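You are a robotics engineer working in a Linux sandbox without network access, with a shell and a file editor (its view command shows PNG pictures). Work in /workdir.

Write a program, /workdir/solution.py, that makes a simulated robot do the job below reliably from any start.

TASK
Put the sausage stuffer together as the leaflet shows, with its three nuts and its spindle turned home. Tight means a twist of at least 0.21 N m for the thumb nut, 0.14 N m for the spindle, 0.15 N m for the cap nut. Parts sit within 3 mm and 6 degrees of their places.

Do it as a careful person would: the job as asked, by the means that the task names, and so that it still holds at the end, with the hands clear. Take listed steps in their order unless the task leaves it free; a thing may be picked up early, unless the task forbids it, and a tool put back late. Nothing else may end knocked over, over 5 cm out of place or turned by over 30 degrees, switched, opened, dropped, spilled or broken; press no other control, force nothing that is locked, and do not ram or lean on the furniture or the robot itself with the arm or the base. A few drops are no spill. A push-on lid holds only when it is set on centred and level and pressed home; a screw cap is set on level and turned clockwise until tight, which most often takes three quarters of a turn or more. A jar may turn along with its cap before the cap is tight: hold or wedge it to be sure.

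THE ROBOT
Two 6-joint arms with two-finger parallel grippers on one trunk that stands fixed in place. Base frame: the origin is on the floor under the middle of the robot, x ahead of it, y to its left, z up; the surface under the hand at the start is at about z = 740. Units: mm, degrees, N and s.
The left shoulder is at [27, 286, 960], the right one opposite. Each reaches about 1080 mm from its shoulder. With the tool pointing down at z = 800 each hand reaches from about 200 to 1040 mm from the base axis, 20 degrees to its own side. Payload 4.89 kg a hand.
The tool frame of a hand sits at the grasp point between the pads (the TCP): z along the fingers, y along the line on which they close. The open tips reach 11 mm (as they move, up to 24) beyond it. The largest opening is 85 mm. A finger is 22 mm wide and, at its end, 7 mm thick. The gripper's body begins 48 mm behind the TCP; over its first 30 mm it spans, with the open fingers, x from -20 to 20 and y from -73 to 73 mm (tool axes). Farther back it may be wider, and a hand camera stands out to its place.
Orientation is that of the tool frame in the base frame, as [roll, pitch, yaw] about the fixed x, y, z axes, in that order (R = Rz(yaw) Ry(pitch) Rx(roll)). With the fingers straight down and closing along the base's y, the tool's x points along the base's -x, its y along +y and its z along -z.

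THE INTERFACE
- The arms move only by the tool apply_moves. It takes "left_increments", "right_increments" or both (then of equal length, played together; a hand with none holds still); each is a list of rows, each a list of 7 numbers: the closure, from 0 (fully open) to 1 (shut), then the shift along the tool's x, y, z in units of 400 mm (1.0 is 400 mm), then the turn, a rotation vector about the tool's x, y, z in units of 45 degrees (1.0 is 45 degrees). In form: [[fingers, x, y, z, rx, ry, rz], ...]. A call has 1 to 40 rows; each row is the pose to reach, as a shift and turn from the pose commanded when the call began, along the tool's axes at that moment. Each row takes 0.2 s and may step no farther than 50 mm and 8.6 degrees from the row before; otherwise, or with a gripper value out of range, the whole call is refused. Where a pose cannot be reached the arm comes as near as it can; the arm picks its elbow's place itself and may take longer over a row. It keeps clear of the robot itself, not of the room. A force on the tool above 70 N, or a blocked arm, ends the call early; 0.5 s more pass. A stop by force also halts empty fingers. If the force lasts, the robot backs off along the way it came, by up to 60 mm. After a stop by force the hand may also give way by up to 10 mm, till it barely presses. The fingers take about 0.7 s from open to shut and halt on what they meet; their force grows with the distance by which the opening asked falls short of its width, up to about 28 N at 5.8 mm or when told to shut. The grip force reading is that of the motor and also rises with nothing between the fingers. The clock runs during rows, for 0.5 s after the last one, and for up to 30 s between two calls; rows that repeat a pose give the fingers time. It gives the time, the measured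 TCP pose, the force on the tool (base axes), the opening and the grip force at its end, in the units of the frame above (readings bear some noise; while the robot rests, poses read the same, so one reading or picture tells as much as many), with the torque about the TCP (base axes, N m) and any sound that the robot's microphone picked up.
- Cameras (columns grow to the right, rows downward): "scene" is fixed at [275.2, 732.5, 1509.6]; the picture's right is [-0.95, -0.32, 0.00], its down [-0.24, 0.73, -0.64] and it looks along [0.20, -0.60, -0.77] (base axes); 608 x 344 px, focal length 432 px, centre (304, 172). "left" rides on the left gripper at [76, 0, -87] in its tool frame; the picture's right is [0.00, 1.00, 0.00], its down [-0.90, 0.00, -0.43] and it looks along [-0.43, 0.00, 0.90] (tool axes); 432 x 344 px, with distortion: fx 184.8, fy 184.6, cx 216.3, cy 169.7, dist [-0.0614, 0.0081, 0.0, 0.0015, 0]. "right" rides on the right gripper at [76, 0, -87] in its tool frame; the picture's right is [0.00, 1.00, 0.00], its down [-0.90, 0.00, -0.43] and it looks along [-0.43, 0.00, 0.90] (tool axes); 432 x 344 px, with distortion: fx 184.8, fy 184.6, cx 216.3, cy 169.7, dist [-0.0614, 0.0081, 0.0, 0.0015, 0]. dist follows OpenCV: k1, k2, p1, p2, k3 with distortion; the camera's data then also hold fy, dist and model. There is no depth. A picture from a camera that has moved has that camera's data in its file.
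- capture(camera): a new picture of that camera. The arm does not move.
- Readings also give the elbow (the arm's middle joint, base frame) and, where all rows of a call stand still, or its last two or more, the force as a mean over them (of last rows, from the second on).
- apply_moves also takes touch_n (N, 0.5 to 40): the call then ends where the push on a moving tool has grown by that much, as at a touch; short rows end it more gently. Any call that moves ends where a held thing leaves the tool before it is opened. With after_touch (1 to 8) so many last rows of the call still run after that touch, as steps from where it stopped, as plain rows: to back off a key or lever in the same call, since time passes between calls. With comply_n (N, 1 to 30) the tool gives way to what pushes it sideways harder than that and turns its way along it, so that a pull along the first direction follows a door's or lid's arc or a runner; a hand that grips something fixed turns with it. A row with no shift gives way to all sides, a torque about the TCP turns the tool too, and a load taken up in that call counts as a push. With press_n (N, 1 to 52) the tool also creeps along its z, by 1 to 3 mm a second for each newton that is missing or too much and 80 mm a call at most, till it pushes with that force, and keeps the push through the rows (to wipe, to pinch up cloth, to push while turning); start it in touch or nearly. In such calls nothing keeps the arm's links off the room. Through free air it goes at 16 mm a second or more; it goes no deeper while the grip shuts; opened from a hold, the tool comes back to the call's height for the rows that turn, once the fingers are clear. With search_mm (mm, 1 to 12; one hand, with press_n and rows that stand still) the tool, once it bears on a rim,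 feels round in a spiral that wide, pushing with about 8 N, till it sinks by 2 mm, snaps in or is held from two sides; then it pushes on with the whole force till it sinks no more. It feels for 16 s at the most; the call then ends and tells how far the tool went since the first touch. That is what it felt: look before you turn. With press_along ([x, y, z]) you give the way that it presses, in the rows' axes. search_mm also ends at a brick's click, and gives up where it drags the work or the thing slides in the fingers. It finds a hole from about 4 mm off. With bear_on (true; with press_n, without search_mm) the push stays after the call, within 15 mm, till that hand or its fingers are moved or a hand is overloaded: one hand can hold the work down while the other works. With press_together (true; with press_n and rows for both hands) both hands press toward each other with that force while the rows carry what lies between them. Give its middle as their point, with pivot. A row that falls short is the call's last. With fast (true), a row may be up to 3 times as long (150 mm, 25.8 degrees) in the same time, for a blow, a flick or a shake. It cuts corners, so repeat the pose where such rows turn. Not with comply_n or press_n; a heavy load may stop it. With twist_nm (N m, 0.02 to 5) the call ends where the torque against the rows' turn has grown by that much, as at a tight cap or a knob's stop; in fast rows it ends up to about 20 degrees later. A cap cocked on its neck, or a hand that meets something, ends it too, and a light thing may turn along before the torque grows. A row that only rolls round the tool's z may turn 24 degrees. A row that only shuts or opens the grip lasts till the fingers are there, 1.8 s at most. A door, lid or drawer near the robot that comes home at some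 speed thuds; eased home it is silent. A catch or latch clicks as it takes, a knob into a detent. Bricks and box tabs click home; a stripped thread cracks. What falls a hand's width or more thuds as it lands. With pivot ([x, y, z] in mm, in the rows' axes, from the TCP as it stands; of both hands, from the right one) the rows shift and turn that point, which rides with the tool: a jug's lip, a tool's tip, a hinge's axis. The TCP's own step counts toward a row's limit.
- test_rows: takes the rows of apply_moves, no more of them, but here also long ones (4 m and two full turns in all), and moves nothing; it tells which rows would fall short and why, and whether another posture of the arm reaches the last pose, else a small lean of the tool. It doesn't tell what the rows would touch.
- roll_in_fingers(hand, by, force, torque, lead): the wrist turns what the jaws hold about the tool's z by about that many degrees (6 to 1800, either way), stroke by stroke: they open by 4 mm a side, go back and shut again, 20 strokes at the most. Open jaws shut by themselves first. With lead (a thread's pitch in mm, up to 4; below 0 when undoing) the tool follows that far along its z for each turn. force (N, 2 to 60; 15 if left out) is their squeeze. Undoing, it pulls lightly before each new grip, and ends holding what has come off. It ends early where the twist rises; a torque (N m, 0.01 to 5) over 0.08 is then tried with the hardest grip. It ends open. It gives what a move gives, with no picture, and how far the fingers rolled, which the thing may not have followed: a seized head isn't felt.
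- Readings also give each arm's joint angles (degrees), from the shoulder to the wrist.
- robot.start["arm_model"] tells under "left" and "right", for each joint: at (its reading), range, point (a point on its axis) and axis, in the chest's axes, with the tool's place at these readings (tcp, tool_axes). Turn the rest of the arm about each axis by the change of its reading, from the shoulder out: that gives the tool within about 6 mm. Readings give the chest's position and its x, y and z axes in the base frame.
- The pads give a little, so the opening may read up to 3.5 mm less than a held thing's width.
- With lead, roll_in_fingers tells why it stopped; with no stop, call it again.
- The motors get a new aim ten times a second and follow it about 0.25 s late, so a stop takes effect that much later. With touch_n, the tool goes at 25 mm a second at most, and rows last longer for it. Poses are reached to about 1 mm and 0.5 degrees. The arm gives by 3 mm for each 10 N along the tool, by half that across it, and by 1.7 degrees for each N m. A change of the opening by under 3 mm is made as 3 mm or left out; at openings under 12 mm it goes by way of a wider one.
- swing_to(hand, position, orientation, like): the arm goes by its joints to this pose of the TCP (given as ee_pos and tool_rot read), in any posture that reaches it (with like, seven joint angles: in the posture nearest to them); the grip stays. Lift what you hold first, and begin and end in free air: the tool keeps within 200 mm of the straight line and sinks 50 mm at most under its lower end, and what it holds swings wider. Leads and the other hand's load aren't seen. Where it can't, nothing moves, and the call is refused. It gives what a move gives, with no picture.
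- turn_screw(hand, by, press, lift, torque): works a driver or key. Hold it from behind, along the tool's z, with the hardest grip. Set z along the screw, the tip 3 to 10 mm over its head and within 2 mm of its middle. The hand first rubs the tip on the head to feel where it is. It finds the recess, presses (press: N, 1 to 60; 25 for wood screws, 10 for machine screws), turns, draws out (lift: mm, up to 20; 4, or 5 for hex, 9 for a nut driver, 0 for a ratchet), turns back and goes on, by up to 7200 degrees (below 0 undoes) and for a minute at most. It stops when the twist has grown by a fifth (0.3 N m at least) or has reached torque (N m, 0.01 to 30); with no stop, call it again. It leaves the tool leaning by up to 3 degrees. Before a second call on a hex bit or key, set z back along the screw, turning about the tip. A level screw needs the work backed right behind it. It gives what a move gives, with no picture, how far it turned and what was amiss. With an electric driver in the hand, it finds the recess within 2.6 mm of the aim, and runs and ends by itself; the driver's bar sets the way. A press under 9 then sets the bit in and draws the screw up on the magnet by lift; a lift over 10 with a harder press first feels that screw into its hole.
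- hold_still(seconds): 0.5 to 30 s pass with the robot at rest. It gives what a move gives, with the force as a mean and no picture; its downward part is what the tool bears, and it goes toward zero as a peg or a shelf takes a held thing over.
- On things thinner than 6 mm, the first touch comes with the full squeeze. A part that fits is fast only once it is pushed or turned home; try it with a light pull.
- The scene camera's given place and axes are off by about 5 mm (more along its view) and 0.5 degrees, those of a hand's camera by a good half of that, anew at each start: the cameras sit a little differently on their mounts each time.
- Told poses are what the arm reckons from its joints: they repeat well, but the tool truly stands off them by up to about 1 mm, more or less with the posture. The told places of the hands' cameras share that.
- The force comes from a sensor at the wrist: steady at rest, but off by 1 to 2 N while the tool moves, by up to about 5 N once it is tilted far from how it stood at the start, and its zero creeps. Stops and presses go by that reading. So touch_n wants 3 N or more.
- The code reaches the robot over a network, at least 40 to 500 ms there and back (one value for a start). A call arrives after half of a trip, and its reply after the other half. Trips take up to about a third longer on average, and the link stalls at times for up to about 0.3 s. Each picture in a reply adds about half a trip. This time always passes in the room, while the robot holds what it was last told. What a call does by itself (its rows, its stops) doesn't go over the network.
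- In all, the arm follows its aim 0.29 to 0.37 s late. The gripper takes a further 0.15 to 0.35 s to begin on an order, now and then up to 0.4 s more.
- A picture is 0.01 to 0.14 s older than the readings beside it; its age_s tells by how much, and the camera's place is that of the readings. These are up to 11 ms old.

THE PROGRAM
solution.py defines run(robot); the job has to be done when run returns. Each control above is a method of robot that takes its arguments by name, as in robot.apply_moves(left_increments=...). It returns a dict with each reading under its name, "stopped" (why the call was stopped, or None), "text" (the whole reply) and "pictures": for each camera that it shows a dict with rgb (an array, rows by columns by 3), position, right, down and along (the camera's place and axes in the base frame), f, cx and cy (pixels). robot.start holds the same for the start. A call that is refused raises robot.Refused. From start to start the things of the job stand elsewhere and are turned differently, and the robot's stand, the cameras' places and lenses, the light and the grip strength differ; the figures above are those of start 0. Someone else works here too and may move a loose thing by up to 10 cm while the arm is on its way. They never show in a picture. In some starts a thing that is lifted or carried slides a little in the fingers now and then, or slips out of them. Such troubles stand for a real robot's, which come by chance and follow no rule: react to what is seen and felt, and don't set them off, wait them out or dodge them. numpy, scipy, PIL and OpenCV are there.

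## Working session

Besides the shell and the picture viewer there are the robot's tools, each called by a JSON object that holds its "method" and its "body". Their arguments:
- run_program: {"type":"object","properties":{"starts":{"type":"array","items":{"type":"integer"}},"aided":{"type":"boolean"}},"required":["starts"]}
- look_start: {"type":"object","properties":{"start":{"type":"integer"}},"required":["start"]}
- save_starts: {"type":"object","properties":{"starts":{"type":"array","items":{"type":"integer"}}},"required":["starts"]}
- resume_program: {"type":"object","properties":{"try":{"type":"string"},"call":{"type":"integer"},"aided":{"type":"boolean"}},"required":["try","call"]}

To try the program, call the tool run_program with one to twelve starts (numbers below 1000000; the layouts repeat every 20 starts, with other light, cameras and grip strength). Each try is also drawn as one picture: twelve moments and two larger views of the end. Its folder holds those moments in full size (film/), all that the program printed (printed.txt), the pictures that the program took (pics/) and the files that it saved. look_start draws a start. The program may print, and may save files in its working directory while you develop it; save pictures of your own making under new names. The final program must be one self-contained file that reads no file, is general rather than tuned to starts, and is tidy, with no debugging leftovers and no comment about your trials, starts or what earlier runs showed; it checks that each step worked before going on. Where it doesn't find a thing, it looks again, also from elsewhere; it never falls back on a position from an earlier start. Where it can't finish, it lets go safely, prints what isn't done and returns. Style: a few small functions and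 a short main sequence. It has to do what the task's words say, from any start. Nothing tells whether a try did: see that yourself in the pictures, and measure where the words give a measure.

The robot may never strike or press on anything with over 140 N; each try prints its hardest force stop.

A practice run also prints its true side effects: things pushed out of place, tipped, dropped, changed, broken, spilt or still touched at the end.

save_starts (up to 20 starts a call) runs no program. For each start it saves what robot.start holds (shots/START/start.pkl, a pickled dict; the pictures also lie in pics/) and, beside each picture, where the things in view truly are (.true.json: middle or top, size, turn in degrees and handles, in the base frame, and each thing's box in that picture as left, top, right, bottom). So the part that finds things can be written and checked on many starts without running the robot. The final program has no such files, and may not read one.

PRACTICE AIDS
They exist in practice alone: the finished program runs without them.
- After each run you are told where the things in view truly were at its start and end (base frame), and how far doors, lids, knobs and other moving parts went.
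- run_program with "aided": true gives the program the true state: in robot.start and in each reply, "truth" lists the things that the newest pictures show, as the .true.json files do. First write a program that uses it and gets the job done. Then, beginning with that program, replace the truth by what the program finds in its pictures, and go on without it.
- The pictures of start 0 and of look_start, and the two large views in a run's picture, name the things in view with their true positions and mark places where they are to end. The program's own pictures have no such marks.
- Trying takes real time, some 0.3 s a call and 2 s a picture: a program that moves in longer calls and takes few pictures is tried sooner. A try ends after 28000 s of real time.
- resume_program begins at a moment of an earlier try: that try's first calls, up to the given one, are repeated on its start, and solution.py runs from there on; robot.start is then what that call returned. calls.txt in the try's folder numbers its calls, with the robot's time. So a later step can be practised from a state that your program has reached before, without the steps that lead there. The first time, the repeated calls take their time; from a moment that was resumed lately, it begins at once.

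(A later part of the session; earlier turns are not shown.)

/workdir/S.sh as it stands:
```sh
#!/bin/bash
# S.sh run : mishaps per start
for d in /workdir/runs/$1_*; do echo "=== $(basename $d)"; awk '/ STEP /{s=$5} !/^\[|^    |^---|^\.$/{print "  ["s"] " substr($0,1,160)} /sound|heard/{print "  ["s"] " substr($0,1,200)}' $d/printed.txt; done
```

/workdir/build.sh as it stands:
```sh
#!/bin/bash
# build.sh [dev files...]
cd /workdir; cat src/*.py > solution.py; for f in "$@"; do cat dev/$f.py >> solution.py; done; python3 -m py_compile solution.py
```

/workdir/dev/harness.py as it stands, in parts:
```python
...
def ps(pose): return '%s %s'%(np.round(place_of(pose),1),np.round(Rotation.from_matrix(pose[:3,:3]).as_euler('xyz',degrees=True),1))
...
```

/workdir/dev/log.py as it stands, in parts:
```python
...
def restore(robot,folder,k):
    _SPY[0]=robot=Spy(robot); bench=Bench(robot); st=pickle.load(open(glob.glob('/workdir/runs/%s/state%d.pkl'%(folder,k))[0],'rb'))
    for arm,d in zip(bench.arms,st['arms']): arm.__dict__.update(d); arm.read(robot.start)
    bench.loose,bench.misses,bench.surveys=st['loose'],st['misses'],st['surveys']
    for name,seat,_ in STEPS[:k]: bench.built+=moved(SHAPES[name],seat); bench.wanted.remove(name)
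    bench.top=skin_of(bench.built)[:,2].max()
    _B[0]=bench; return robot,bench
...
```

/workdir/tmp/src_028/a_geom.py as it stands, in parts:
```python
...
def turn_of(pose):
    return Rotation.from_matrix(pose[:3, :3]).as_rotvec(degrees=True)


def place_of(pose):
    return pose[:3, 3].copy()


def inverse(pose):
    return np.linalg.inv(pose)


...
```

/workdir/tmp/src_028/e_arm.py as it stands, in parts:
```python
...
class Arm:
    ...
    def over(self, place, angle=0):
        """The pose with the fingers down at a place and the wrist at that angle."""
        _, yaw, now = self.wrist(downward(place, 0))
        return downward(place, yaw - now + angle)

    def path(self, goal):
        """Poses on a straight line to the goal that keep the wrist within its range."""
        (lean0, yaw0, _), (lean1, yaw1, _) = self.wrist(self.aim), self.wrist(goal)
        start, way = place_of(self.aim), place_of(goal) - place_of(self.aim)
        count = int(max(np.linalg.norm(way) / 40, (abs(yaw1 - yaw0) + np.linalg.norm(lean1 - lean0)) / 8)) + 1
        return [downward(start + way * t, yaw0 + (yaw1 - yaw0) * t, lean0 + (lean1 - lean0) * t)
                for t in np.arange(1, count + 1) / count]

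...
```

```bash
cd /workdir; cat src/c_vision.py src/d_spot.py; cat dev/harness.py dev/log.py
```

```text
# ---------------------------------------------------------------- fitting models to pictures

CAMERA = shift(76, 0, -86.6) @ turn(Z * 90) @ turn(X * -25.5)


class View:
    """A hand camera's picture, with the tool's pose and opening when it was taken."""

    def __init__(self, picture, mount, tool, opening):
        self.rgb, self.mount, self.tool = picture["rgb"], mount, tool
        self.hand = moved([*finger_solids(opening), box(-20, 20, -60, 60, -96, -52)], tool)
        self.focal = np.array([picture["f"], picture["fy"]])
        self.centre = np.array([picture["cx"], picture["cy"]]) - 0.5
        self.lens = picture["dist"]
        self.smooth = cv2.GaussianBlur(np.sqrt(self.rgb.astype(np.float32) / 255), (0, 0), 0.6)
        self.free = self.free_pixels()

    def camera(self, mount=None):
        mount = self.mount if mount is None else mount
        return self.tool @ CAMERA @ shift(mount[:3]) @ turn(mount[3:])

    def dim_highlights(self):
        """Lets edges of hue count far more than those of brightness, which glints and shadows make as well."""
        grey = self.smooth.mean(2, keepdims=True)
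        self.smooth = 0.3 * grey + 2.1 * (self.smooth - grey) / (grey + 0.1)

    def free_pixels(self):
        """A mask of the picture that is 0 on the hand and at the border."""
        free = np.zeros(self.rgb.shape[:2], np.float32)
        free[1:-1, 1:-1] = 1
        for solid in self.hand:
            corners = carry(solid.pose, solid.half * (np.indices((2, 2, 2)).reshape(3, -1).T * 2 - 1))
            cv2.fillConvexPoly(free, cv2.convexHull(self.pixels(corners).astype(np.int32)), 0)
        return cv2.blur(cv2.erode(free, np.ones((11, 11))), (5, 5))

    def pixels(self, points, mount=None):
        q = carry(inverse(self.camera(mount)), points)
        x, y = np.clip(np.moveaxis(q[..., :2] / np.maximum(q[..., 2:], 1), -1, 0), -2.5, 2.5)
        k1, k2, p1, p2, k3 = self.lens
        r2 = x * x + y * y
        gain = 1 + r2 * (k1 + r2 * (k2 + r2 * k3))
        bent = [x * gain + 2 * p1 * x * y + p2 * (r2 + 2 * x * x), y * gain + p1 * (r2 + 2 * y * y) + 2 * p2 * x * y]
        return np.stack(bent, -1) * self.focal + self.centre

    def shows(self, points, solids=()):
        """Whether each point is in the picture and not behind the hand or one of the solids."""
        pixels = self.pixels(points)
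        seen = ((pixels > 4) & (pixels < np.array(self.rgb.shape[1::-1]) - 5)).all(-1)
        for solid in [*solids, *self.hand]:
            seen[seen] = ~solid.hides(points[seen], place_of(self.camera()))
        return seen

    def sample(self, image, pixels):
        pixels = pixels.astype(np.float32)
        return cv2.remap(image, pixels[..., 0], pixels[..., 1], cv2.INTER_LINEAR, borderMode=cv2.BORDER_REPLICATE)


def visible_edges(view, solids, others):
    """Points on the solids' visible edges, the edges' directions in the picture, and weights."""
    rows = np.vstack([solid.edges(place_of(view.camera())) for solid in solids])
    rows = rows[view.shows(rows[:, :3], [*solids, *others])]
    if not len(rows):
        return [], [], []
    pixels = view.pixels(rows[:, :3])
    along = unit(view.pixels(rows[:, :3] + rows[:, 3:6] * 0.2) - pixels)
    outline = rows[:, 6] > 0
    apart = pixels[:, None] - pixels[outline]
    across = np.abs(apart[..., 0] * along[:, None, 1] - apart[..., 1] * along[:, None, 0])
    crowded = ((across < 2.5) & (np.linalg.norm(apart, axis=-1) < 5) & (np.abs(along @ along[outline].T) > 0.9)).any(1)
    keep = outline | ~crowded
    return rows[keep, :3], along[keep], np.where(outline, 1.0, 0.3)[keep]


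def nearest_edges(view, pixels, along, reach):
    """The strongest colour edge within `reach` pixels across each model edge: place, normal, clearness."""
    normal = along[:, ::-1] * [-1, 1]
    steps = np.arange(-reach - 1, reach + 1.01, 0.25)
    lines = pixels[:, None] + normal[:, None] * steps[:, None]
    profile = sum(view.sample(view.smooth, lines + k * along[:, None]) for k in (-1, 0, 1)) / 3
    slope = np.linalg.norm(profile[:, 4:] - profile[:, :-4], axis=2)
    before, here, after, steps = slope[:, :-2], slope[:, 1:-1], slope[:, 2:], steps[3:-3]
    peaks = here * (here >= before) * (here > after) * np.exp(-0.5 * (steps / reach) ** 2)
    best = np.arange(len(pixels)), peaks.argmax(1)
    fine = (before[best] - after[best]) / (before[best] - 2 * here[best] + after[best] - 1e-9) / 8
    offset = steps[best[1]] + np.clip(fine, -0.25, 0.25)
    return pixels + normal * offset[:, None], normal, np.clip((peaks[best] - 0.015) / 0.04, 0, 1)


def fit(solids, pose, views, spread, others=(), reaches=(5, 3, 2, 1.5), axes=np.eye(4), mount_spread=1e-3):
    """Moves the solids from `pose` till their edges lie on those in the views.

    `spread` is how far they may shift along and turn about `axes`. With a `mount_spread` the camera's
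    seat on the hand is corrected too. Gives the pose and the share of the edges that were met.
    """
    pivot = shift(carry(pose, middle_of(solids)) - place_of(axes)) @ axes
    stiffness = 0.5 / np.hstack([spread, np.ones(6) * mount_spread]) ** 2
    change = np.zeros(12)

    def posed(x):
        return pivot @ shift(x[:3]) @ turn(x[3:6]) @ inverse(pivot) @ pose

    def misses(x):
        return np.hstack([((view.pixels(carry(posed(x), points), view.mount + x[6:] - change[6:]) - found) * normal).sum(1)
                          for view, points, found, normal in matches])

    for reach in reaches:
        matches, weights, clear = [], [], []
        for view in views:
            points, along, weight = visible_edges(view, moved(solids, posed(change)), others)
            if len(points):
                found, normal, clearness = nearest_edges(view, view.pixels(points), along, reach)
                matches.append((view, carry(inverse(posed(change)), points), found, normal))
                weights, clear = np.hstack([weights, weight]), np.hstack([clear, clearness])
        if len(weights) < 12:
            return pose, 0.0
        miss, step = misses(change), np.zeros(12)
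        slopes = np.column_stack([(misses(change + 0.01 * axis) - miss) / 0.01 if k < 1e5 else 0 * miss
                                  for axis, k in zip(np.eye(12), stiffness)])
        for width in (1.0, 0.7, 0.5, 0.4, 0.4, 0.4):
            trust = weights * clear / (1 + ((miss + slopes @ step) / (width * reach)) ** 2) ** 2
            step = -np.linalg.solve(slopes.T @ (slopes * trust[:, None]) + np.diag(stiffness),
                                    slopes.T @ (trust * miss) + stiffness * change)
        change = change + step
        views[0].mount += step[6:]
    met = clear * np.exp(-0.5 * ((miss + slopes @ step) / 0.7) ** 2)
    return posed(change), float(weights @ met / weights.sum())


def best_fit(solids, starts, views, spread, others=(), axes=np.eye(4)):
    """Fits from several starts; a pose has to fit the better the farther it is from the first of them."""
    fits = [fit(solids, start, views, spread, others, axes=axes) for start in starts]
    return max(fits, key=lambda entry: entry[1] - np.dot(apart(entry[0], starts[0]), [0.005, 0.008]))


# ---------------------------------------------------------------- finding things on the table

def likeness(rgb, *colours):
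    """How much each pixel looks like one of the colours, from 0 to 1."""
    usual, stray = np.reshape([COLOURS[colour] for colour in colours], (-1, 1, 1, 3, 2)).transpose(4, 0, 1, 2, 3)
    off = cv2.cvtColor(cv2.GaussianBlur(rgb.astype(np.float32) / 255, (0, 0), 0.6), cv2.COLOR_RGB2HSV) - usual
    off[..., 0] = (off[..., 0] + 180) % 360 - 180
    return (1 / (1 + np.square(np.square(off / stray)))).prod(-1).max(0).astype(np.float32)


def tint(name, pose, view, others):
    """How much the picture has the thing's colour where the thing should be."""
    solids = moved(SHAPES[name], pose)
    points = skin_of(solids)
    points = points[view.shows(points + unit(place_of(view.camera()) - points) * 5, [*solids, *others])]
    return view.sample(likeness(view.rgb, LOOKS[name][0]), view.pixels(points)[None]).mean() if len(points) else 0.0


def edge_field(image):
    """The edges of a picture as vectors at twice their angle, so that light or dark doesn't count."""
    image = cv2.GaussianBlur(image, (0, 0), 0.8)
    gx, gy = (np.atleast_3d(cv2.Sobel(image, cv2.CV_32F, *order)) / 8 for order in ((1, 0), (0, 1)))
    field = np.dstack([(gx * gx - gy * gy).sum(2), 2 * (gx * gy).sum(2)])
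    return field / (np.linalg.norm(field, axis=2, keepdims=True) + 0.02 ** 2)


def plane(xs, ys, z):
    return np.dstack([*np.meshgrid(xs, ys), np.full((len(ys), len(xs)), z)])


def from_above(views, grid, colour):
    """The views laid together on a level grid: maps of the edges, the colour, and the bare table or tray."""
    maps, weights = 0, 1e-9
    for view in views:
        pixels = view.pixels(grid)
        weight = view.sample(view.free, pixels) * (300 / np.linalg.norm(grid - place_of(view.camera()), axis=-1)) ** 4
        tints = np.dstack([likeness(view.rgb, colour), likeness(view.rgb, "wood", "blue", "green")])
        layers = np.dstack([edge_field(view.sample(view.smooth, pixels)), view.sample(tints, pixels)])
        maps, weights = maps + layers * weight[..., None], weights + weight[..., None]
    return cv2.split((maps / weights).astype(np.float32))


def match(maps, shadow):
    """How well a thing's shadow agrees with the maps, for each place in them."""
    edges = edge_field(shadow * 0.08)
    around = cv2.dilate(shadow, np.ones((7, 7))) - shadow
    outline = sum(cv2.filter2D(maps[k], -1, edges[..., k]) for k in (0, 1)) / np.linalg.norm(edges, axis=2).sum()
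    colour = cv2.filter2D(maps[2], -1, shadow / shadow.sum() - 0.7 * around / around.sum())
    bare = cv2.filter2D(maps[3], -1, around / around.sum())
    return (np.maximum(colour, 0) + 0.1) * (np.maximum(outline, 0) + 0.15) * np.minimum(bare * 2.5, 1)


def spot(name, views, area, count):
    """Rough poses of a thing by its colour and its outline from above, each with its score."""
    colour, rests = LOOKS[name]
    found = []
    for rest, level, period in rests:
        solids = moved(SHAPES[name], rest)
        radius = max(np.linalg.norm(solid.pose[:2, 3]) + solid.half.max() * 1.2 for solid in solids)
        cell = max(radius / 28, 1.4)
        half = int(radius / cell) + 5
        steps = np.arange(-half, half + 1) * cell
        depth = np.min([solid.distance(plane(steps, steps, z)) for solid in solids for z in np.arange(level, 0, -3)], 0)
        shadow = np.clip(0.5 - np.where(depth < 0, -cell, depth) / cell, 0, 1).astype(np.float32)
        grid = plane(*(np.arange(low, high, cell) for low, high in area.T), TABLE + level)
        maps, yaws = from_above(views, grid, colour), np.arange(-90, max(period, 5) - 90, 5.0)
        scores = np.array([match(maps, cv2.warpAffine(shadow, cv2.getRotationMatrix2D((half, half), -yaw, 1), shadow.shape)) for yaw in yaws])
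        for _ in range(count):
            k, row, column = np.unravel_index(scores.argmax(), scores.shape)
            found.append((float(scores.max()), shift(grid[row, column, :2], TABLE) @ turn(Z * yaws[k]) @ rest))
            alike = np.cos(np.radians(yaws - yaws[k]) * 360 / max(period, 5)) > -0.5
            scores[alike[:, None, None] & (np.linalg.norm(grid - grid[row, column], axis=-1) < radius * 0.7)] = 0
    return found


def recognise(name, views, area, others=(), count=3, rise=4):
    """The thing's likely poses within the area, fitted to the views, each with how sure it is, the surest first."""
    found = []
    for score, rough in spot(name, views, area, count):
        tilt = 6 if is_lying(rough) else 1e-3
        for pitch in (-7, 0, 7) if is_lying(rough) else (0,):
            middle = shift(middle_of(SHAPES[name]))
            start = rough @ middle @ turn(Y * pitch) @ inverse(middle)
            pose, quality = fit(SHAPES[name], start, views, [6, 6, max(rise, tilt * 0.7), tilt, tilt, 5], others)
            found.append((score * quality ** 3, pose))
    return sorted(found, key=lambda entry: -entry[0])


# ======== development harness
import pickle, glob, os, sys, time as _t
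np.set_printoptions(precision=2, suppress=True, linewidth=160)
_N=[0]; _ROBOT=[None]; _TRUTH={}
NAMES={'stand':'stuffer stand','tube':'stuffing tube','clip':'locking clip','ring':'sealing ring','barrel':'filled barrel','cover':'barrel cover'}
def true(name,k=0):
    return _TRUTH[NAMES.get(name,name)][k]
def _note(r):
    got={}
    for t in r.get('truth') or []: got.setdefault(t['name'],[]).append(t)
    _TRUTH.update(got)
class Spy:
    def __init__(s,robot): s.r=robot; s.start=robot.start; s.Refused=robot.Refused; s.n=0; s.t=0; _note(robot.start)
    def __getattr__(s,name):
        f=getattr(s.r,name)
        def g(**kw):
            r=f(**kw); s.n+=1; s.t=r.get('time_s',s.t); _note(r)
            extra={k:(np.round(v,2).tolist() if isinstance(v,(list,float)) else v) for k,v in kw.items() if not k.endswith('increments')}
            side=kw.get('hand') or ('left' if 'left_increments' in kw else 'right')
            if name not in('capture','test_rows') and (r['stopped'] or set(extra)-{'touch_n'}):
                known=('time_s','left_','right_','chest','left joints','right joints','truth')
                txt=' | '.join(l for l in r['text'].split('\n') if l and not l.startswith(known))
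                txt=txt.replace('the force on the tool changed by as much as was asked; the commanded pose now lies on the row\'s line, as far along as the tool got','touch'); extra.pop('press_along',0)
                print(f"    #{s.n} {name[:5]} {side} {extra} p={r[side+'_ee_pos']} f={r[side+'_contact_force']} t={r[side+'_wrist_torque']} w={r[side+'_width']} :: {txt}")
            else:
                for l in r.get('text','').split('\n'):
                    if 'sound' in l or 'heard' in l: print(f'  #{s.n}',l)
            return r
        return g
def overlay(view,solids,others=(),s=3):
    pts,_,w=visible_edges(view,solids,others)
    uv=view.pixels(pts) if len(pts) else np.array([[216,170.]])
    c=(uv.min(0)+uv.max(0))/2; h=int(np.clip((uv.max(0)-uv.min(0)).max()/2+12,50,170)); s=420/(2*h)
    M=np.array([[-s,0,210+s*c[0]],[0,-s,210+s*c[1]]])
    im=cv2.warpAffine(view.rgb,M,(420,420),flags=cv2.INTER_CUBIC); im=np.clip(255*(im/255.)**0.7,0,255).astype(np.uint8)
    for p,k in zip(uv@M[:,:2].T+M[:,2],w): cv2.circle(im,(int(p[0]*16),int(p[1]*16)),14,(0,255,255) if k>.5 else (255,0,255),-1,cv2.LINE_AA,4)
    return im
def show(label,view,solids,others=(),pose=None):
    im=overlay(view,solids,others); _N[0]+=1
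    cv2.putText(im,'%d %s'%(_N[0],label),(3,14),0,0.5,(255,255,0),1); cv2.imwrite('d%03d.png'%_N[0],im[:,:,::-1])
    pickle.dump(dict(label=label,pose=pose,view={k:v for k,v in view.__dict__.items() if k in('rgb','tool','mount','focal','centre','lens')},hand=[h.__dict__ for h in view.hand],solids=[h.__dict__ for h in solids],others=[h.__dict__ for h in others]),open('d%03d.pkl'%_N[0],'wb'))
def ps(pose): return '%s %s'%(np.round(place_of(pose),1),np.round(Rotation.from_matrix(pose[:3,:3]).as_euler('xyz',degrees=True),1))
def shot(robot,cam,name):
    cv2.imwrite(name+'.png',robot.capture(camera=cam)['pictures'][cam]['rgb'][:,:,::-1])

# ======== development hooks
def gaps(p,s): return np.array([30]+[g.min() for g in distances(p,s)])
TN={**NAMES,'blue tray':'barrel tray','green tray':'spindle tray'}
CEN={'stand':[0,-17.5,93],'tube':[0,0,53.3],'spindle':[0,0,49],'clip':[0,0,29],'ring':[0,0,2.5],'barrel':[0,0,42.5],'piston':[0,0,19],'cover':[0,0,11],'yoke':[0,0,8],'thumb nut':[0,0,6.5],'hand grip':[0,0,8],'cap nut':[0,0,8.5]}
_SPY=[None]; _B=[None]
def err(name,pose):
    tr=_TRUTH.get(TN.get(name,name))
    if not tr or pose is None: return ''
    c=carry(pose,np.array(CEN.get(name,[0,0,12]),float)); t=min(tr,key=lambda t:np.linalg.norm(c-t['centre']))
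    return 'err%s tilt%s'%(np.round(c-t['centre'],1),t['tilt'])
def nameof(solids): return next((n for n,s in SHAPES.items() if s is solids),'stand')
def log(*a): print('[%d %.0fs]'%(_SPY[0].n,_SPY[0].t),*a)
_fit=fit; _LAST=[]
def fit(solids,pose,views,spread,*a,**k):
    p,q=_fit(solids,pose,views,spread,*a,**k); who=sys._getframe(1).f_code.co_name; n=nameof(solids)
    if who in('recognise','<listcomp>','best_fit') or (who=='measure_stand' and 'mount_spread' not in k): return p,q
    d=inverse(pose)@p
    log('  fit',who,n,'q%.2f'%q,'d',np.round(place_of(p)-place_of(pose),1),np.round(turn_of(d),1),err(n,p),len(views))
    show('%s %s %.2f'%(who,n,q),views[-1],moved(solids,p),a[0] if a else (),p); return p,q
_bf=best_fit
def best_fit(solids,starts,views,spread,*a,**k):
    p,q=_bf(solids,starts,views,spread,*a,**k); who=sys._getframe(1).f_code.co_name; n=nameof(solids); t=views[-1].tool
    log('  '+('held' if who=='measure_held' else 'best '+who),n,'q%.2f'%q,np.round((place_of(p)-place_of(starts[0]))@t[:3,:3],1),np.round(turn_of(inverse(t)@p@inverse(starts[0])@t),1),err(n,p),'(was %s)'%err(n,starts[0]).split(' tilt')[0][3:])
    show('%s %s %.2f'%('held' if who=='measure_held' else who,n,q),views[-1],moved(solids,p),a[0] if a else (),p); return p,q
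_rec=recognise
def recognise(name,views,area,*a,**k):
    F=_rec(name,views,area,*a,**k)
    if len(views)<4:
        log('  recognise',name,' | '.join('%.2f %s %s %s'%(s,np.round(place_of(p)),np.round(p[:3,2],2),err(name,p)) for s,p in F[:2]))
        for v in views: show('rec %s %.2f'%(name,F[0][0]),v,moved(SHAPES[name],F[0][1]),(),F[0][1])
    return F
_sv=Bench.survey
def _survey(self):
    _sv(self); log('survey',[a.mount for a in self.arms]); print('     '+'; '.join('%s %s'%(n,err(n,p) or np.round(place_of(p))) for n,p in self.loose))
Bench.survey=_survey
_cg=choose_grip
def choose_grip(bench,arm,name,pose,seat):
    r=_cg(bench,arm,name,pose,seat); w,o,t=r
    log('  grip',name,np.round(place_of(inverse(pose)@t@shift(Z*tip_reach(w))),1),'open',o,'angle %.0f lean %.0f'%(arm.wrist(t)[2],np.linalg.norm(arm.wrist(t)[0])),'gaps',np.sort(gaps(carry(t,skin_of(hand_solids(o))),bench.obstacles(arm)))[:3].round(1)); return r
_pi=push_in
def push_in(arm,goal,way,search):
    r=_pi(arm,goal,way,search); log('  push_in',r,'left',np.round(place_of(goal)-place_of(arm.pose),1),'angle %.0f'%arm.wrist(goal)[2],'gap',gaps(carry(goal,skin_of(hand_solids(min(85,arm.width+14)))),_B[0].stuffer(arm)).min().round(1)); return r
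_as=assemble
def assemble(bench,name,seat,depth):
    _B[0]=bench; k=len(STEPS)-len(bench.wanted)
    pickle.dump(dict(arms=[{a:b for a,b in arm.__dict__.items() if a!='robot'} for arm in bench.arms],k=k,loose=bench.loose,misses=bench.misses,surveys=bench.surveys),open('state%d.pkl'%k,'wb'))
    log('STEP',k,name); _as(bench,name,seat,depth)
    log('DONE',name,err(name,bench.arms[0].stand@seat))
_run=run
def restore(robot,folder,k):
    _SPY[0]=robot=Spy(robot); bench=Bench(robot); st=pickle.load(open(glob.glob('/workdir/runs/%s/state%d.pkl'%(folder,k))[0],'rb'))
    for arm,d in zip(bench.arms,st['arms']): arm.__dict__.update(d); arm.read(robot.start)
    bench.loose,bench.misses,bench.surveys=st['loose'],st['misses'],st['surveys']
    for name,seat,_ in STEPS[:k]: bench.built+=moved(SHAPES[name],seat); bench.wanted.remove(name)
    bench.top=skin_of(bench.built)[:,2].max()
    _B[0]=bench; return robot,bench
def run(robot):
    _SPY[0]=Spy(robot)
    try: _run(_SPY[0])
    except Exception:
        import traceback; print('CRASH',traceback.format_exc())
    print('-'*3000)
_gr=grasp
def grasp(arm,name,*a):
    try: _gr(arm,name,*a)
    finally: log('  width',name,arm.opening)
```

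```bash
cd /workdir; ./S.sh 028; ls runs | tail -12; grep -n "doesn't reach" runs/028_start75/printed.txt
```

```text
=== 028_start60
  [cap] The sausage stuffer is put together.
=== 028_start62
  [piston] something is in the right hand's way
  [cap] The sausage stuffer is put together.
=== 028_start63
  [cap] The sausage stuffer is put together.
=== 028_start66
  [cap] The sausage stuffer is put together.
=== 028_start72
  [cap] The sausage stuffer is put together.
=== 028_start75
  [yoke] the yoke isn't in its seat
  [thumb] the right arm doesn't reach its aim
  [cap] The sausage stuffer is put together.
=== 028_start78
  [cap] The sausage stuffer is put together.
=== 028_start79
  [thumb] the thumb nut slipped out of the fingers
  [cap] The sausage stuffer is put together.
026_start53
026_start56
026_start57
027_start43
028_start60
028_start62
028_start63
028_start66
028_start72
028_start75
028_start78
028_start79
147:the right arm doesn't reach its aim
```

```bash
cd /workdir; grep -v '^\.$\|^---' runs/028_start75/printed.txt | sed -n 105,185p | cut -c1-420
```

```text
[255 560s]   fit find_at_seat yoke q0.73 d [0.  0.7 6.1] [ 0.7  4.5 -0. ] err[ 0.7 -0.  -0.9] tilt5 2
[258 568s]   fit find_at_seat yoke q0.75 d [0.  0.9 6.4] [ 1.3  4.8 -0.2] err[ 0.8  0.  -0.6] tilt5 3
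[258 568s]   best find_at_seat yoke q0.75 [-0.5 -0.7 -6.5] [-0.1 -5.1  0.2] err[ 0.8  0.1 -0.6] tilt5 (was [ 0.2 -0.4 -7. ])
the yoke isn't in its seat
[264 581s]   fit find_at_seat yoke q0.80 d [0.6 0.3 5. ] [-0.8  4.1 -0.1] err[ 0.6 -0.2 -2.1] tilt5 1
[266 586s]   fit find_at_seat yoke q0.79 d [-0.2  0.6  6.4] [-0.5  5.  -0.1] err[-0.1  0.1 -0.6] tilt5 2
[269 593s]   fit find_at_seat yoke q0.80 d [-0.3  0.8  6.6] [-0.2  5.  -0.1] err[-0.2  0.2 -0.4] tilt5 3
[269 593s]   best find_at_seat yoke q0.80 [-0.7  0.5 -6.6] [-5.  -0.4  0.1] err[-0.2  0.2 -0.4] tilt5 (was [-0.5 -0.4 -7. ])
[269 593s]   grip yoke [0. 0. 3.] open 46 angle 2 lean 5 gaps [12.2 22.5 24.8]
[276 608s]   fit grasp yoke q0.77 d [ 0.  -0.1  0.2] [ 0.  0. -0.] err[-0.1  0.2 -0.3] tilt5 1
[277 610s]   width yoke 30.1
[281 614s]   held yoke q0.76 [ 0.1  0.1 -0.3] [ 0.   0.4 -0. ] err[-0.5  0.1  0.1] tilt0 (was [-0.5 -0.  -0.1])
[281 614s]   fit stand_in_place stand q0.69 d [0.  0.3 0. ] [0.  0.  0.1] err[0.3 0.6 0. ] tilt0 1
[286 620s]   held yoke q0.74 [ 0.2  0.  -0.4] [-0.   0.5 -0.1] err[-0.  -0.1  0.4] tilt1 (was [ 0.1 -0.1  0.1])
    #287 apply left {'touch_n': 5} p=[464.5, 105.3, 924.5] f=[-0.6, -0.5, -1.2] t=[0.01, -0.11, 0.01] w=30.1 :: stopped in row 2 (left hand): touch
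[287 623s]   push_in True left [-0.5  0.5 -0.1] angle 2 gap 5.3
    #288 apply left {'press_n': 10} p=[464.6, 105.3, 924.4] f=[-2.2, 0.7, 6.1] t=[-0.09, -0.29, 0.04] w=30.1 :: 
[291 628s]   fit find_at_seat yoke q0.74 d [-1.1  0.6  2.6] [2.  0.6 0.5] err[-1.6  1.   2.6] tilt0 1
[291 628s] DONE yoke err[-0.5  0.6  0. ] tilt0
[291 628s] STEP 7 thumb nut
[300 652s]   recognise thumb nut 0.54 [ 318. -212.  744.] [0. 0. 1.] err[0.3 0.1 0.7] tilt0 | 0.51 [ 303. -311.  744.] [0. 0. 1.] err[ 0.1 -0.3  0.2] tilt0
[300 652s]   fit settle thumb nut q0.83 d [ 0. -0.  0.] [0. 0. 0.] err[0.4 0.1 0.5] tilt0 2
[300 652s]   grip thumb nut [0. 0. 3.] open 45.8 angle -3 lean 0 gaps [ 5.  9. 30.]
[307 670s]   fit grasp thumb nut q0.68 d [-0.2  0.   0.1] [0. 0. 0.] err[0.1 0.1 0.6] tilt0 1
[308 673s]   width thumb nut 29.5
[312 679s]   held thumb nut q0.79 [-1.7 -0.   2.7] [-0.  -0.4 -0. ] err[ 1.6  0.5 -1.7] tilt1 (was [ 0.3 -0.4  1. ])
[312 679s]   fit stand_in_place stand q0.65 d [ 0.4 -0.2  0. ] [0.  0.  0.2] err[1.3 0.  0. ] tilt0 1
[317 686s]   held thumb nut q0.77 [ 1.5  0.  -1.8] [-0.   0.5  0. ] err[ 1.3 -0.4 -0. ] tilt1 (was [ 2.5  0.3 -1.9])
[322 692s]   held thumb nut q0.77 [ 0.3  0.  -0.4] [-0.   0.2  0. ] err[0.6 0.  0. ] tilt1 (was [ 0.8  0.1 -0.3])
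    #323 apply right {'touch_n': 5} p=[526.6, 81.6, 949.2] f=[-0.4, -0.3, 2.0] t=[0.03, -0.09, -0.02] w=29.5 :: stopped in row 1 (right hand): touch
[323 694s]   push_in True left [0.  0.2 0. ] angle -3 gap 13.2
    #324 apply right {'press_n': 4} p=[526.6, 81.4, 948.8] f=[-2.3, -5.3, 4.0] t=[-0.19, -0.17, 0.02] w=29.5 :: 
    #325 apply right {'touch_n': 4} p=[526.6, 81.4, 948.8] f=[-0.2, -0.4, 1.1] t=[-0.12, -0.05, -0.05] w=29.5 :: stopped in row 1 (right hand): touch
    #328 roll_ right {'hand': 'right', 'by': 1800, 'lead': 1.25, 'torque': 0.3} p=[526.7, 81.9, 944.6] f=[-0.6, -0.8, 1.3] t=[0.13, -0.06, -0.02] w=44.5 :: fingers rolled: 1050.0 | strokes: 7
    #331 roll_ right {'hand': 'right', 'by': 1800, 'lead': 1.25, 'torque': 0.3} p=[526.4, 81.6, 942.4] f=[-1.0, -1.0, 0.6] t=[0.15, -0.11, -0.01] w=44.5 :: fingers rolled: 996.0 | strokes: 8 | stopped: the twist at the wrist rose to the torque asked for
[333 853s]   fit find_at_seat thumb nut q0.56 d [-0.4 -0.9  0.9] [-0.5  0.7  0. ] err[ 0.4 -1.   0.4] tilt0 1
[333 853s] DONE thumb nut err[ 0.1  0.1 -0.5] tilt0
[333 853s] STEP 8 thumb nut
[341 872s]   recognise thumb nut 0.40 [ 303. -311.  744.] [0. 0. 1.] err[ 0.4 -0.1  0.7] tilt0 | 0.01 [ 420. -206.  742.] [0. 0. 1.] err[117.2 104.6  -1.8] tilt0
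[341 872s]   fit settle thumb nut q0.83 d [-0. -0.  0.] [ 0.  0. -0.] err[ 0.3 -0.1  0.5] tilt0 2
[341 872s]   grip thumb nut [-0.  0.  3.] open 45.8 angle -60 lean 0 gaps [5.  8.  8.9]
[345 890s]   width thumb nut 46.4
the right arm doesn't reach its aim
[351 901s]   fit find_at_seat thumb nut q0.35 d [-0.3 -0.9  1.9] [ 0.4  0.5 -0. ] err[-123.5   46.2    1.4] tilt0 1
[353 905s]   fit find_at_seat thumb nut q0.36 d [-0.2 -0.5 -3.5] [ 0.6 -0.1  0. ] err[-123.5   46.6   -4. ] tilt0 2
[356 913s]   fit find_at_seat thumb nut q0.36 d [-1.1 -0.7 -2. ] [-1.1  2.2  0. ] err[-124.    46.5   -2.5] tilt0 3
[356 913s]   best find_at_seat thumb nut q0.36 [1.5 1.3 1. ] [-11.9   6.4   0.2] err[-123.4   46.4   -1.7] tilt0 (was [-123.2   47.2   -0.5])
[366 929s]   fit stand_in_place stand q0.72 d [0.9 0.5 0. ] [0.  0.  0.2] err[1.8 0.7 0. ] tilt0 1
[376 946s]   fit stand_in_place stand q0.68 d [0.  0.3 0. ] [0.  0.  0.3] err[0.3 0.5 0. ] tilt0 1
[376 946s] survey [array([ 0.53, -0.88,  0.96, -0.15, -0.17, -0.11]), array([ 0.28, -0.57,  1.34,  0.38, -0.12, -0.13])]
     blue tray err[ 0.3 -1.2  0. ] tilt0; green tray err[ 0.6 -1.3 -1. ] tilt0; hand grip err[0.5 1.4 0. ] tilt0; thumb nut err[0.8 0.7 0.5] tilt0; cap nut err[0.9 0.1 0.5] tilt0; spindle err[ 1.7 -1.9  0.3] tilt83
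[385 990s]   recognise thumb nut 0.31 [ 395. -303.  744.] [0. 0. 1.] err[1.3 0.3 0.3] tilt0 | 0.11 [ 523. -221.  745.] [0. 0. 1.] err[129.3  81.6   2. ] tilt0
[385 990s]   fit settle thumb nut q0.82 d [0. 0. 0.] [ 0.  0. -0.] err[1.3 0.3 0.5] tilt0 2
[385 990s]   grip thumb nut [0. 0. 3.] open 45.8 angle -45 lean 0 gaps [5. 8. 9.]
[392 1008s]   fit grasp thumb nut q0.87 d [-0.6 -0.2  0. ] [ 0. -0. -0.] err[0.7 0.1 0.5] tilt0 1
[393 1010s]   width thumb nut 29.2
[397 1017s]   held thumb nut q0.74 [0.1 0.1 1. ] [-0.   1.2  0. ] err[ 0.4  0.5 -0.2] tilt1 (was [0.4 0.4 0.8])
[397 1017s]   fit stand_in_place stand q0.64 d [-0.1 -0.3  0. ] [0. 0. 0.] err[ 0.8 -0.1  0. ] tilt0 1
[402 1025s]   held thumb nut q0.77 [0.8 0.  0.2] [0.  1.9 0. ] err[ 0.6 -0.4 -0.2] tilt0 (was [ 1. -0. -0.])
    #403 apply right {'touch_n': 5} p=[403.1, 129.2, 949.1] f=[-0.6, -0.6, 2.6] t=[0.15, 0.04, -0.02] w=29.2 :: stopped in row 1 (right hand): touch
[403 1027s]   push_in True left [ 0.4  0.1 -0.7] angle -1 gap 12.3
    #404 apply right {'press_n': 4} p=[403.1, 129.0, 948.6] f=[-3.7, -3.6, 1.9] t=[0.25, -0.12, 0.0] w=29.2 :: 
    #405 apply right {'touch_n': 4} p=[403.1, 129.0, 948.6] f=[-1.7, -2.0, 0.4] t=[0.23, -0.12, -0.01] w=29.2 :: stopped in row 1 (right hand): touch
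    #408 roll_ right {'hand': 'right', 'by': 1800, 'lead': 1.25, 'torque': 0.3} p=[402.6, 128.7, 944.9] f=[-0.9, 0.5, 1.7] t=[-0.07, -0.09, -0.02] w=44.5 :: fingers rolled: 1050.0 | strokes: 7
    #411 roll_ right {'hand': 'right', 'by': 1800, 'lead': 1.25, 'torque': 0.3} p=[403.1, 128.9, 942.0] f=[-0.8, -0.8, 1.5] t=[0.12, -0.06, -0.03] w=44.5 :: fingers rolled: 996.0 | strokes: 8 | stopped: the twist at the wrist rose to the torque asked for
[413 1185s]   fit find_at_seat thumb nut q0.69 d [-0.4 -0.4  0.6] [-0.6  0.9  0. ] err[ 0.3 -0.1  0.1] tilt0 1
[413 1185s] DONE thumb nut err[-0.2  0.2 -0.5] tilt0
[413 1185s] STEP 9 spindle
[421 1203s]   recognise spindle 0.11 [ 474. -204.  753.] [-0.78 -0.62  0.1 ] err[ 1.4 -1.1  0.6] tilt83 | 0.10 [ 471. -202.  748.] [-0.76 -0.63  0.16] err[ 0.3 -0.5 -1.6] tilt83
[421 1203s]   fit settle spindle q0.57 d [-0.4  0.1 -0.3] [-0.2 -0.3  0. ] err[ 1.1 -1.1 -0.5] tilt83 2
[421 1203s]   grip spindle [ 4.  0. 16.] open 29 angle -152 lean 6 gaps [4.4 8.4 8.6]
[429 1226s]   fit grasp spindle q0.61 d [-1.2  1.7  0.1] [-1.3  0.  -0. ] err[ 0.6 -0.3 -0.4] tilt83 1
[430 1228s]   width spindle 13.1
[434 1237s]   held spindle q0.59 [-1.2 -0.2  1.1] [-0.   0.3 -0. ] err[ 1.4  0.5 -0.9] tilt90 (was [0.3 0.2 0.5])
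[442 1255s]   best hand_over spindle q0.72 [-1.2 -0.1  0.7] [-0.1 -1.1 -0. ] err[ 0.8 -0.5  0.3] tilt44 (was [0.5 0.  0.7])
[449 1266s]   fit grasp spindle q0.64 d [-0.2  0.2  0.1] [ 0.2  0.2 -0. ] err[ 0.7 -0.2  0.2] tilt44 1
[450 1268s]   width spindle 27.5
[457 1281s]   held spindle q0.74 [ 0.2 -0.3  0.5] [ 0.2  0.4 -0. ] err[ 1.2 -0.3 -0.8] tilt1 (was [ 1.2 -0.1 -0.3])
[457 1281s]   fit stand_in_place stand q0.64 d [-0.4  0.2  0. ] [0.  0.  0.3] err[-0.1  0.5  0. ] tilt0 1
[460 1288s]   held spindle q0.78 [ 0.5 -0.2  0.7] [ 0.2  0.6 -0. ] err[ 0.6 -0.4 -0.2] tilt1 (was [ 0.5 -0.3  0.5])
    #461 apply left {'touch_n': 5} p=[464.5, 105.4, 984.8] f=[1.4, -1.5, -0.1] t=[0.08, -0.01, -0.01] w=27.5 :: stopped in row 1 (left hand): touch
```

```bash
cd /workdir; grep -n "in the right hand's way" -B14 -A12 runs/028_start62/printed.txt | cut -c1-330; echo; grep -n "slipped out" -B10 -A22 runs/028_start79/printed.txt | cut -c1-330
```

```text
52-    #154 apply left {'touch_n': 5} p=[428.5, 74.8, 865.2] f=[-1.0, 0.0, -2.2] t=[0.04, -0.1, 0.02] w=80.1 :: stopped in row 1 (left hand): touch
53-[154 369s]   push_in True left [-0.2  0.1  0. ] angle -2 gap 15.0
54-    #155 apply left {'press_n': 10} p=[428.4, 74.9, 865.1] f=[-2.3, 1.3, 5.0] t=[0.03, -0.09, 0.01] w=80.1 :: 
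55-[158 374s]   fit find_at_seat barrel q0.63 d [-2.7 -0.  -4.1] [0.9 2.3 0. ] err[-1.4 -0.1 -3.6] tilt0 1
56-[163 382s]   fit find_at_seat barrel q0.55 d [ 1.1  0.7 -5.1] [ 0.6 -0.7  0. ] err[ 0.2 -0.  -4.6] tilt0 2
57-[166 390s]   fit find_at_seat barrel q0.55 d [-0.1  0.4 -4.6] [0.4 0.3 0. ] err[-0.4  0.2 -4.1] tilt0 3
58-[166 390s]   best find_at_seat barrel q0.65 [-0.2  0.1 -0. ] [-0. -0.  0.] err[-0.6  0.1  0.5] tilt0 (was [-0.6 -0.1  0.5])
59-[166 390s] DONE barrel err[-0.6 -0.1  0.5] tilt0
60-[166 390s] STEP 4 piston
61-[176 414s]   recognise piston 0.26 [ 323. -153.  745.] [0. 0. 1.] err[ 0.4 -0.5  1.2] tilt0 | 0.00 [ 296. -124.  744.] [0. 0. 1.] err[-26.6  29.1   0.1] tilt0
62-[176 414s]   fit settle piston q0.61 d [-0.1  0.1  0. ] [ 0.  0. -0.] err[ 0.4 -0.4  0. ] tilt0 2
63-[176 414s]   grip piston [-0.  0. 20.] open 38 angle -1 lean 0 gaps [21.4 25.4 30. ]
64-    #179 apply right {'touch_n': 7} p=[323.6, -153.1, 804.9] f=[0.2, 1.2, 1.3] t=[-0.12, 0.02, -0.02] w=38.5 :: stopped in row 2 (right hand): touch
65-[179 426s]   width piston 38.5
66:something is in the right hand's way
67-[185 437s]   fit find_at_seat piston q0.40 d [-0.8  1.5 -0.2] [ 0.4 -3.3 -0. ] err[105.7 259.8 107.8] tilt0 1
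68-[187 441s]   fit find_at_seat piston q0.33 d [ 0.8  1.1 -1.2] [-1.  -4.7  0. ] err[106.6 259.6 106.7] tilt0 2
69-[190 449s]   fit find_at_seat piston q0.31 d [-0.7  1.3  0.3] [ 3.5  1.8 -0. ] err[107.7 259.4 108.3] tilt0 3
70-[190 449s]   best find_at_seat piston q0.61 [ -0.7   0.1 -16.1] [ 2.8 -2.2 -0. ] err[106.5 259.1 124.1] tilt0 (was [107.4 258.9 108. ])
71-[201 467s]   fit stand_in_place stand q0.65 d [0.2 1.6 0. ] [ 0.   0.  -0.1] err[0.4 1.5 0. ] tilt0 1
72-[211 484s]   fit stand_in_place stand q0.67 d [-0.  -0.5  0. ] [0. 0. 0.] err[-0.5 -0.6  0. ] tilt0 1
73-[211 484s] survey [array([ 1.61,  0.38,  0.91, -0.2 ,  0.01,  0.08]), array([-0.12, -0.81, -2.3 ,  0.2 , -0.  , -0.03])]
74-     blue tray err[-0.1 -1.   0. ] tilt0; green tray err[ 0.6 -1.4 -1. ] tilt0; piston err[-0.2 -0.7  0. ] tilt0; cover err[-0.3 -0.5  0. ] tilt0; yoke err[ 1.5 -1.2 -1. ] tilt0; hand grip err[-0.5 -0.1  0. ] tilt0; thumb nut err[ 1.3 -0.8  0.5] tilt0; thumb nut err[ 0.1 -1.   0.5] tilt0; cap nut err[ 0.6 -0.4  0.5] tilt0; sp
75-[220 530s]   recognise piston 0.28 [ 321. -184.  745.] [0. 0. 1.] err[-0.1  0.4  1.3] tilt0 | 0.01 [ 416. -144.  741.] [0. 0. 1.] err[94.7 40.3 -3. ] tilt0
76-[220 530s]   fit settle piston q0.61 d [-0.   0.2  0. ] [ 0.  0. -0.] err[-0.1  0.6  0. ] tilt0 2
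77-[220 530s]   grip piston [-0.  0. 20.] open 38 angle -2 lean 0 gaps [21.4 25.4 26.1]
78-[227 546s]   fit grasp piston q0.83 d [ 0.5 -0.   0.5] [0.2 0.  0. ] err[0.3 0.6 0.5] tilt0 1

120-[291 736s]   grip thumb nut [-0.  0.  3.] open 45.8 angle -2 lean 0 gaps [ 5.   9.  17.3]
121-[298 754s]   fit grasp thumb nut q0.78 d [0.6 0.6 0.2] [-0.  0.  0.] err[0.2 0.4 0.7] tilt0 1
122-[299 756s]   width thumb nut 29.9
123-[303 763s]   held thumb nut q0.76 [-1.  -0.   0.5] [-0.  -0.4 -0. ] err[ 0.5  1.1 -1.1] tilt0 (was [-0.2  0.5 -0.6])
124-[303 763s]   fit stand_in_place stand q0.69 d [0.2 0.1 0. ] [0.  0.  0.1] err[ 0.1 -0.   0. ] tilt0 1
125-[308 770s]   held thumb nut q0.74 [-0.7 -0.1  0.2] [-0.  -0.2  0. ] err[ 0.   0.3 -0.3] tilt1 (was [-0.6 -0.1 -0.1])
126-    #309 apply right {'touch_n': 5} p=[617.8, 210.0, 948.4] f=[1.0, 0.5, -1.3] t=[-0.08, 0.11, 0.02] w=29.9 :: stopped in row 1 (right hand): touch
127-[309 772s]   push_in True left [-0.2 -0.1  0.1] angle 3 gap 12.5
128-    #310 apply right {'press_n': 4} p=[617.8, 210.3, 947.9] f=[0.8, 1.0, 2.7] t=[-0.12, 0.12, 0.04] w=29.9 :: 
129-    #312 apply right {} p=[618.3, 210.4, 967.4] f=[0.7, 1.1, -1.8] t=[-0.17, 0.13, 0.01] w=20.8 :: stopped in row 1 (right hand): the held thing left the tool; the commanded pose is now the measured one
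130:the thumb nut slipped out of the fingers
131-[318 788s]   fit find_at_seat thumb nut q0.83 d [-0.4  0.7  7.2] [-0.3  0.7 -0. ] err[-0.6  0.4 -0.3] tilt0 1
132-[320 793s]   fit find_at_seat thumb nut q0.81 d [-0.4  0.7  7.1] [-1.6  1.2 -0. ] err[-0.4  0.4 -0.4] tilt0 2
133-[323 800s]   fit find_at_seat thumb nut q0.81 d [-0.6  0.7  7.3] [-2.3  1.7 -0. ] err[-0.5  0.4 -0.2] tilt0 3
134-[323 800s]   best find_at_seat thumb nut q0.82 [-0.8  0.7 -7.4] [-3.5 -1.4  0. ] err[-0.6  0.4 -0.1] tilt0 (was [-0.2 -0.2 -7.5])
135-    #326 roll_ left {'hand': 'left', 'by': 1800, 'lead': 1.25, 'torque': 0.3} p=[617.7, 210.0, 943.7] f=[0.4, 0.4, -0.5] t=[-0.09, 0.02, 0.01] w=44.5 :: fingers rolled: 1050.0 | strokes: 7
136-    #329 roll_ left {'hand': 'left', 'by': 1800, 'lead': 1.25, 'torque': 0.3} p=[617.7, 209.6, 941.8] f=[0.1, 0.2, -0.5] t=[-0.03, 0.01, -0.02] w=44.5 :: fingers rolled: 999.0 | strokes: 8 | stopped: the twist at the wrist rose to the torque asked for
137-[331 955s]   fit find_at_seat thumb nut q0.75 d [-0.2 -0.1 -0.2] [-0.   0.4  0. ] err[-0.4 -0.3 -0.7] tilt0 1
138-[331 955s] DONE thumb nut err[-0.2 -0.2 -0.5] tilt0
139-[331 955s] STEP 9 spindle
140-[340 976s]   recognise spindle 0.15 [ 570. -162.  745.] [0. 0. 1.] err[0.1 0.1 1.1] tilt0 | 0.00 [ 567. -151.  760.] [-0.24  0.96 -0.17] err[-14.4  58.2 -42. ] tilt0
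141-[340 976s]   fit settle spindle q0.58 d [0. 0. 0.] [ 0.  0. -0.] err[0.1 0.1 0. ] tilt0 2
142-[340 976s]   grip spindle [-0.  0. 59.] open 43.7 angle -1 lean 0 gaps [30.  41.6 50.4]
143-[347 992s]   fit grasp spindle q0.62 d [0.2 0.1 0.1] [0.  0.1 0. ] err[0.3 0.2 0.1] tilt0 1
144-[348 994s]   width spindle 28.1
145-[352 1000s]   held spindle q0.73 [-1.2  0.  -1.1] [-0.1 -0.7 -0. ] err[ 0.4  0.7 -0.4] tilt1 (was [-0.2  0.4 -1.5])
146-[352 1000s]   fit stand_in_place stand q0.66 d [-0.2  0.4  0. ] [0.  0.  0.1] err[0.7 0.2 0. ] tilt0 1
147-[357 1010s]   held spindle q0.68 [-0.7  0.2 -0.6] [-0.2 -0.1  0. ] err[ 1.1  0.5 -0.7] tilt0 (was [ 0.6  0.  -1.4])
148-    #358 apply right {'touch_n': 5} p=[638.5, 147.6, 983.9] f=[-0.1, 0.4, -1.6] t=[-0.05, 0.03, 0.05] w=27.6 :: stopped in row 1 (right hand): touch
149-[358 1012s]   push_in True left [ 0.2 -0.1  2. ] angle 1 gap 30.0
150-    #359 apply right {'press_n': 4} p=[638.3, 147.2, 983.4] f=[0.4, 0.7, 1.6] t=[-0.18, 0.16, 0.05] w=27.6 :: 
151-    #360 apply right {'touch_n': 4} p=[638.3, 147.2, 983.4] f=[0.9, 1.1, -3.2] t=[-0.18, 0.17, 0.02] w=27.6 :: stopped in row 1 (right hand): touch
152-    #363 roll_ right {'hand': 'right', 'by': 1800, 'lead': 2.0, 'torque': 0.22} p=[638.3, 147.2, 980.6] f=[0.8, 0.4, -2.1] t=[-0.04, 0.17, 0.03] w=41.6 :: fingers rolled: 1050.0 | strokes: 7
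```

```bash
cd /workdir; ls runs/028_start75 | grep -v '^d[0-9]' ; sed -n 338,348p runs/028_start75/calls.txt | cut -c1-900; cat runs/028_start75/*.txt | grep -i -m5 "moved\|someone"
```

```text
calls.txt
film
film.png
pics
printed.txt
solution.py
state0.pkl
state1.pkl
state10.pkl
state11.pkl
state2.pkl
state3.pkl
state4.pkl
state5.pkl
state6.pkl
state7.pkl
state8.pkl
state9.pkl
338 865.3 s capture
339 869.7 s apply_moves
340 872.0 s apply_moves
341 872.2 s capture
342 883.2 s apply_moves
343 884.7 s apply_moves
344 886.5 s apply_moves
345 889.9 s apply_moves
346 891.7 s apply_moves
347 894.4 s apply_moves
348 898.2 s apply_moves
```

```bash
cd /workdir; cat > dev/t1.py <<'EOF'
def run(robot):
    robot,bench=restore(robot,'028_start75',8)
    arm=bench.arms[1]; arm.closure=1-45.8/85
    print(robot.start['text'][:1500])
    goal=arm.over([303,-311,766],-60)
    print(ps(arm.pose),ps(goal))
    poses=arm.path(goal)
    steps=[inverse(arm.aim)@p for p in poses]
    rows=[[arm.closure,*map(float,place_of(s)/400),*map(float,turn_of(s)/45)] for s in steps]
    print(robot.test_rows(right_increments=rows)['text'])
    r=robot.apply_moves(right_increments=rows,touch_n=7)
    print(r['text'][:1500])
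EOF
./build.sh harness log t1
```

```text
(no output)
```

{"method": "resume_program", "body": {"try": "028_start75", "call": 344, "aided": true}}

```text
start 75: the program ran to its end; ended at 890 s after 2 calls; force stops 0; side effects: none; picture: runs/029_start75/film.png
truly, at the start (base frame, mm): stuffer stand middle [458.0, 89.0, 833.0], turned -21.0 degrees; sealing ring middle [338.0, 434.0, 754.0], turned -93.0 degrees; filled barrel middle [447.0, 432.0, 786.0], turned -20.0 degrees; piston middle [320.0, -134.0, 763.0], turned -89.0 degrees; barrel cover middle [520.0, -133.0, 755.0], turned 1.0 degrees; yoke middle [463.0, -293.0, 752.0], turned 1.0 degrees; hand grip middle [413.0, -128.0, 752.0], turned -89.0 degrees; stuffing tube middle [487.0, 295.0, 757.0], turned 18.0 degrees; locking clip middle [331.0, 309.0, 773.0], turned -93.0 degrees; thumb nut middle [318.0, -212.0, 750.0], turned 6.0 degrees; thumb nut middle [303.0, -311.0, 750.0], turned -34.0 degrees; spindle middle [433.0, -231.0, 756.0], turned 38.0 degrees; cap nut middle [522.0, -222.0, 752.0], turned -89.0 degrees; salt shaker middle [700.0, -670.0, 898.0], turned -90.0 degrees; sausage stuffer leaflet middle [710.0, 192.0, 873.0], turned -88.0 degrees; shaker tray middle [790.0, -740.0, 874.0], turned -90.0 degrees
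truly, at the end (base frame, mm): stuffer stand middle [458.0, 89.0, 833.0], turned -21.0 degrees; sealing ring middle [464.0, 105.0, 794.0], turned -163.0 degrees; filled barrel middle [465.0, 105.0, 839.0], turned -64.0 degrees; piston middle [464.0, 106.0, 871.0], turned -81.0 degrees; barrel cover middle [465.0, 106.0, 887.0], turned 22.0 degrees; yoke middle [465.0, 105.0, 906.0], turned -20.0 degrees; hand grip middle [413.0, -128.0, 752.0], turned -89.0 degrees; stuffing tube middle [431.0, 16.0, 771.0], turned -20.0 degrees; locking clip middle [438.0, 34.0, 783.0], turned 159.0 degrees; thumb nut middle [526.0, 82.0, 921.0], turned 11.0 degrees; thumb nut middle [394.0, -303.0, 750.0], turned -36.0 degrees; spindle middle [434.0, -233.0, 757.0], turned -13.0 degrees; cap nut middle [522.0, -222.0, 752.0], turned -89.0 degrees; spindle tray middle [417.0, -202.0, 753.0], turned -89.0 degrees; barrel tray middle [419.0, 370.0, 752.0], turned -93.0 degrees
time_s: 886.5
left_ee_pos: [399.9, 580.6, 1069.0]
left_tool_rot: [-179.9, -0.3, -134.1]
left_contact_force: [0.1, -0.5, 0.4]
left_mean force: [-0.12, -0.28, 0.26]
left_wrist_torque: [0.05, -0.01, 0.01]
left_width: 44.8
left_finger_force: 0.1
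left_joint angles: [-46.2, -18.7, 0.0, 116.2, 97.2, 89.9, -0.3]
left_elbow: [-29.0, 316.9, 1362.9]
right_ee_pos: [303.4, -310.9, 860.0]
right_tool_rot: [179.7, -0.2, 113.8]
right_contact_force: [-1.0, -0.4, 1.0]
right_mean force: [-1.11, -0.27, 0.67]
right_wrist_torque: [0.08, -0.12, -0.02]
right_width: 46.4
right_finger_force: 0.0
right_joint angles: [-6.3, -24.6, 0.0, 153.2, 128.7, 89.7, 59.9]
right_elbow: [-115.2, -394.0, 1346.7]
right joints allow a turn about the tool's z of: [110.0, -230.0]
chest position: [0.1, -0.1, 959.9]
chest axes: [[1.0, 0.0, 0.0], [0.0, 1.0, 0.0], [0.0, 0.0, 1.0]]
[ 303.4 -310.9  860. ] [179.7  -0.2 113.8] [ 303. -311.  766.] [180.    0.  114.2]
right hand would fall short: row 3 (row 3: the arm would meet the robot's body; short by 26.0 mm and 0.0 degrees; no clear posture reaches the last pose from here; it does with the tool turned by [-6.0, 14.0, 0.0] degrees about the base axes)
time_s: 890.0
left_ee_pos: [400.0, 580.6, 1069.0]
left_tool_rot: [-179.9, -0.3, -134.1]
left_contact_force: [-0.2, -0.6, 0.3]
left_wrist_torque: [0.05, -0.04, 0.01]
left_width: 44.8
left_finger_force: 0.1
left_joint angles: [-46.2, -18.7, 0.0, 116.2, 97.2, 89.9, -0.3]
left_elbow: [-29.0, 316.9, 1362.9]
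right_ee_pos: [303.5, -311.3, 792.1]
right_tool_rot: [-179.8, -0.2, 114.3]
right_contact_force: [-1.2, -0.3, 1.2]
right_wrist_torque: [0.06, -0.14, -0.03]
right_width: 46.4
right_finger_force: 0.0
right_joint angles: [-6.1, -6.8, 0.0, 159.2, 152.0, 90.0, 59.6]
right_elbow: [10.9, -408.1, 1381.9]
right hand out of reach, approached as far as the arm can: row 3 (row 3: the arm would meet the robot's body; short by 26.0 mm and 0.0 degrees)
right joints allow a turn about the tool's z of: [110.0, -230.0]
chest position: [0.2, -0.1, 959.9]
chest axes: [[1.0, 0.0, -0.0001], [0.0, 1.0, 0.0], [0.0001, 0.0, 1.0]]
```

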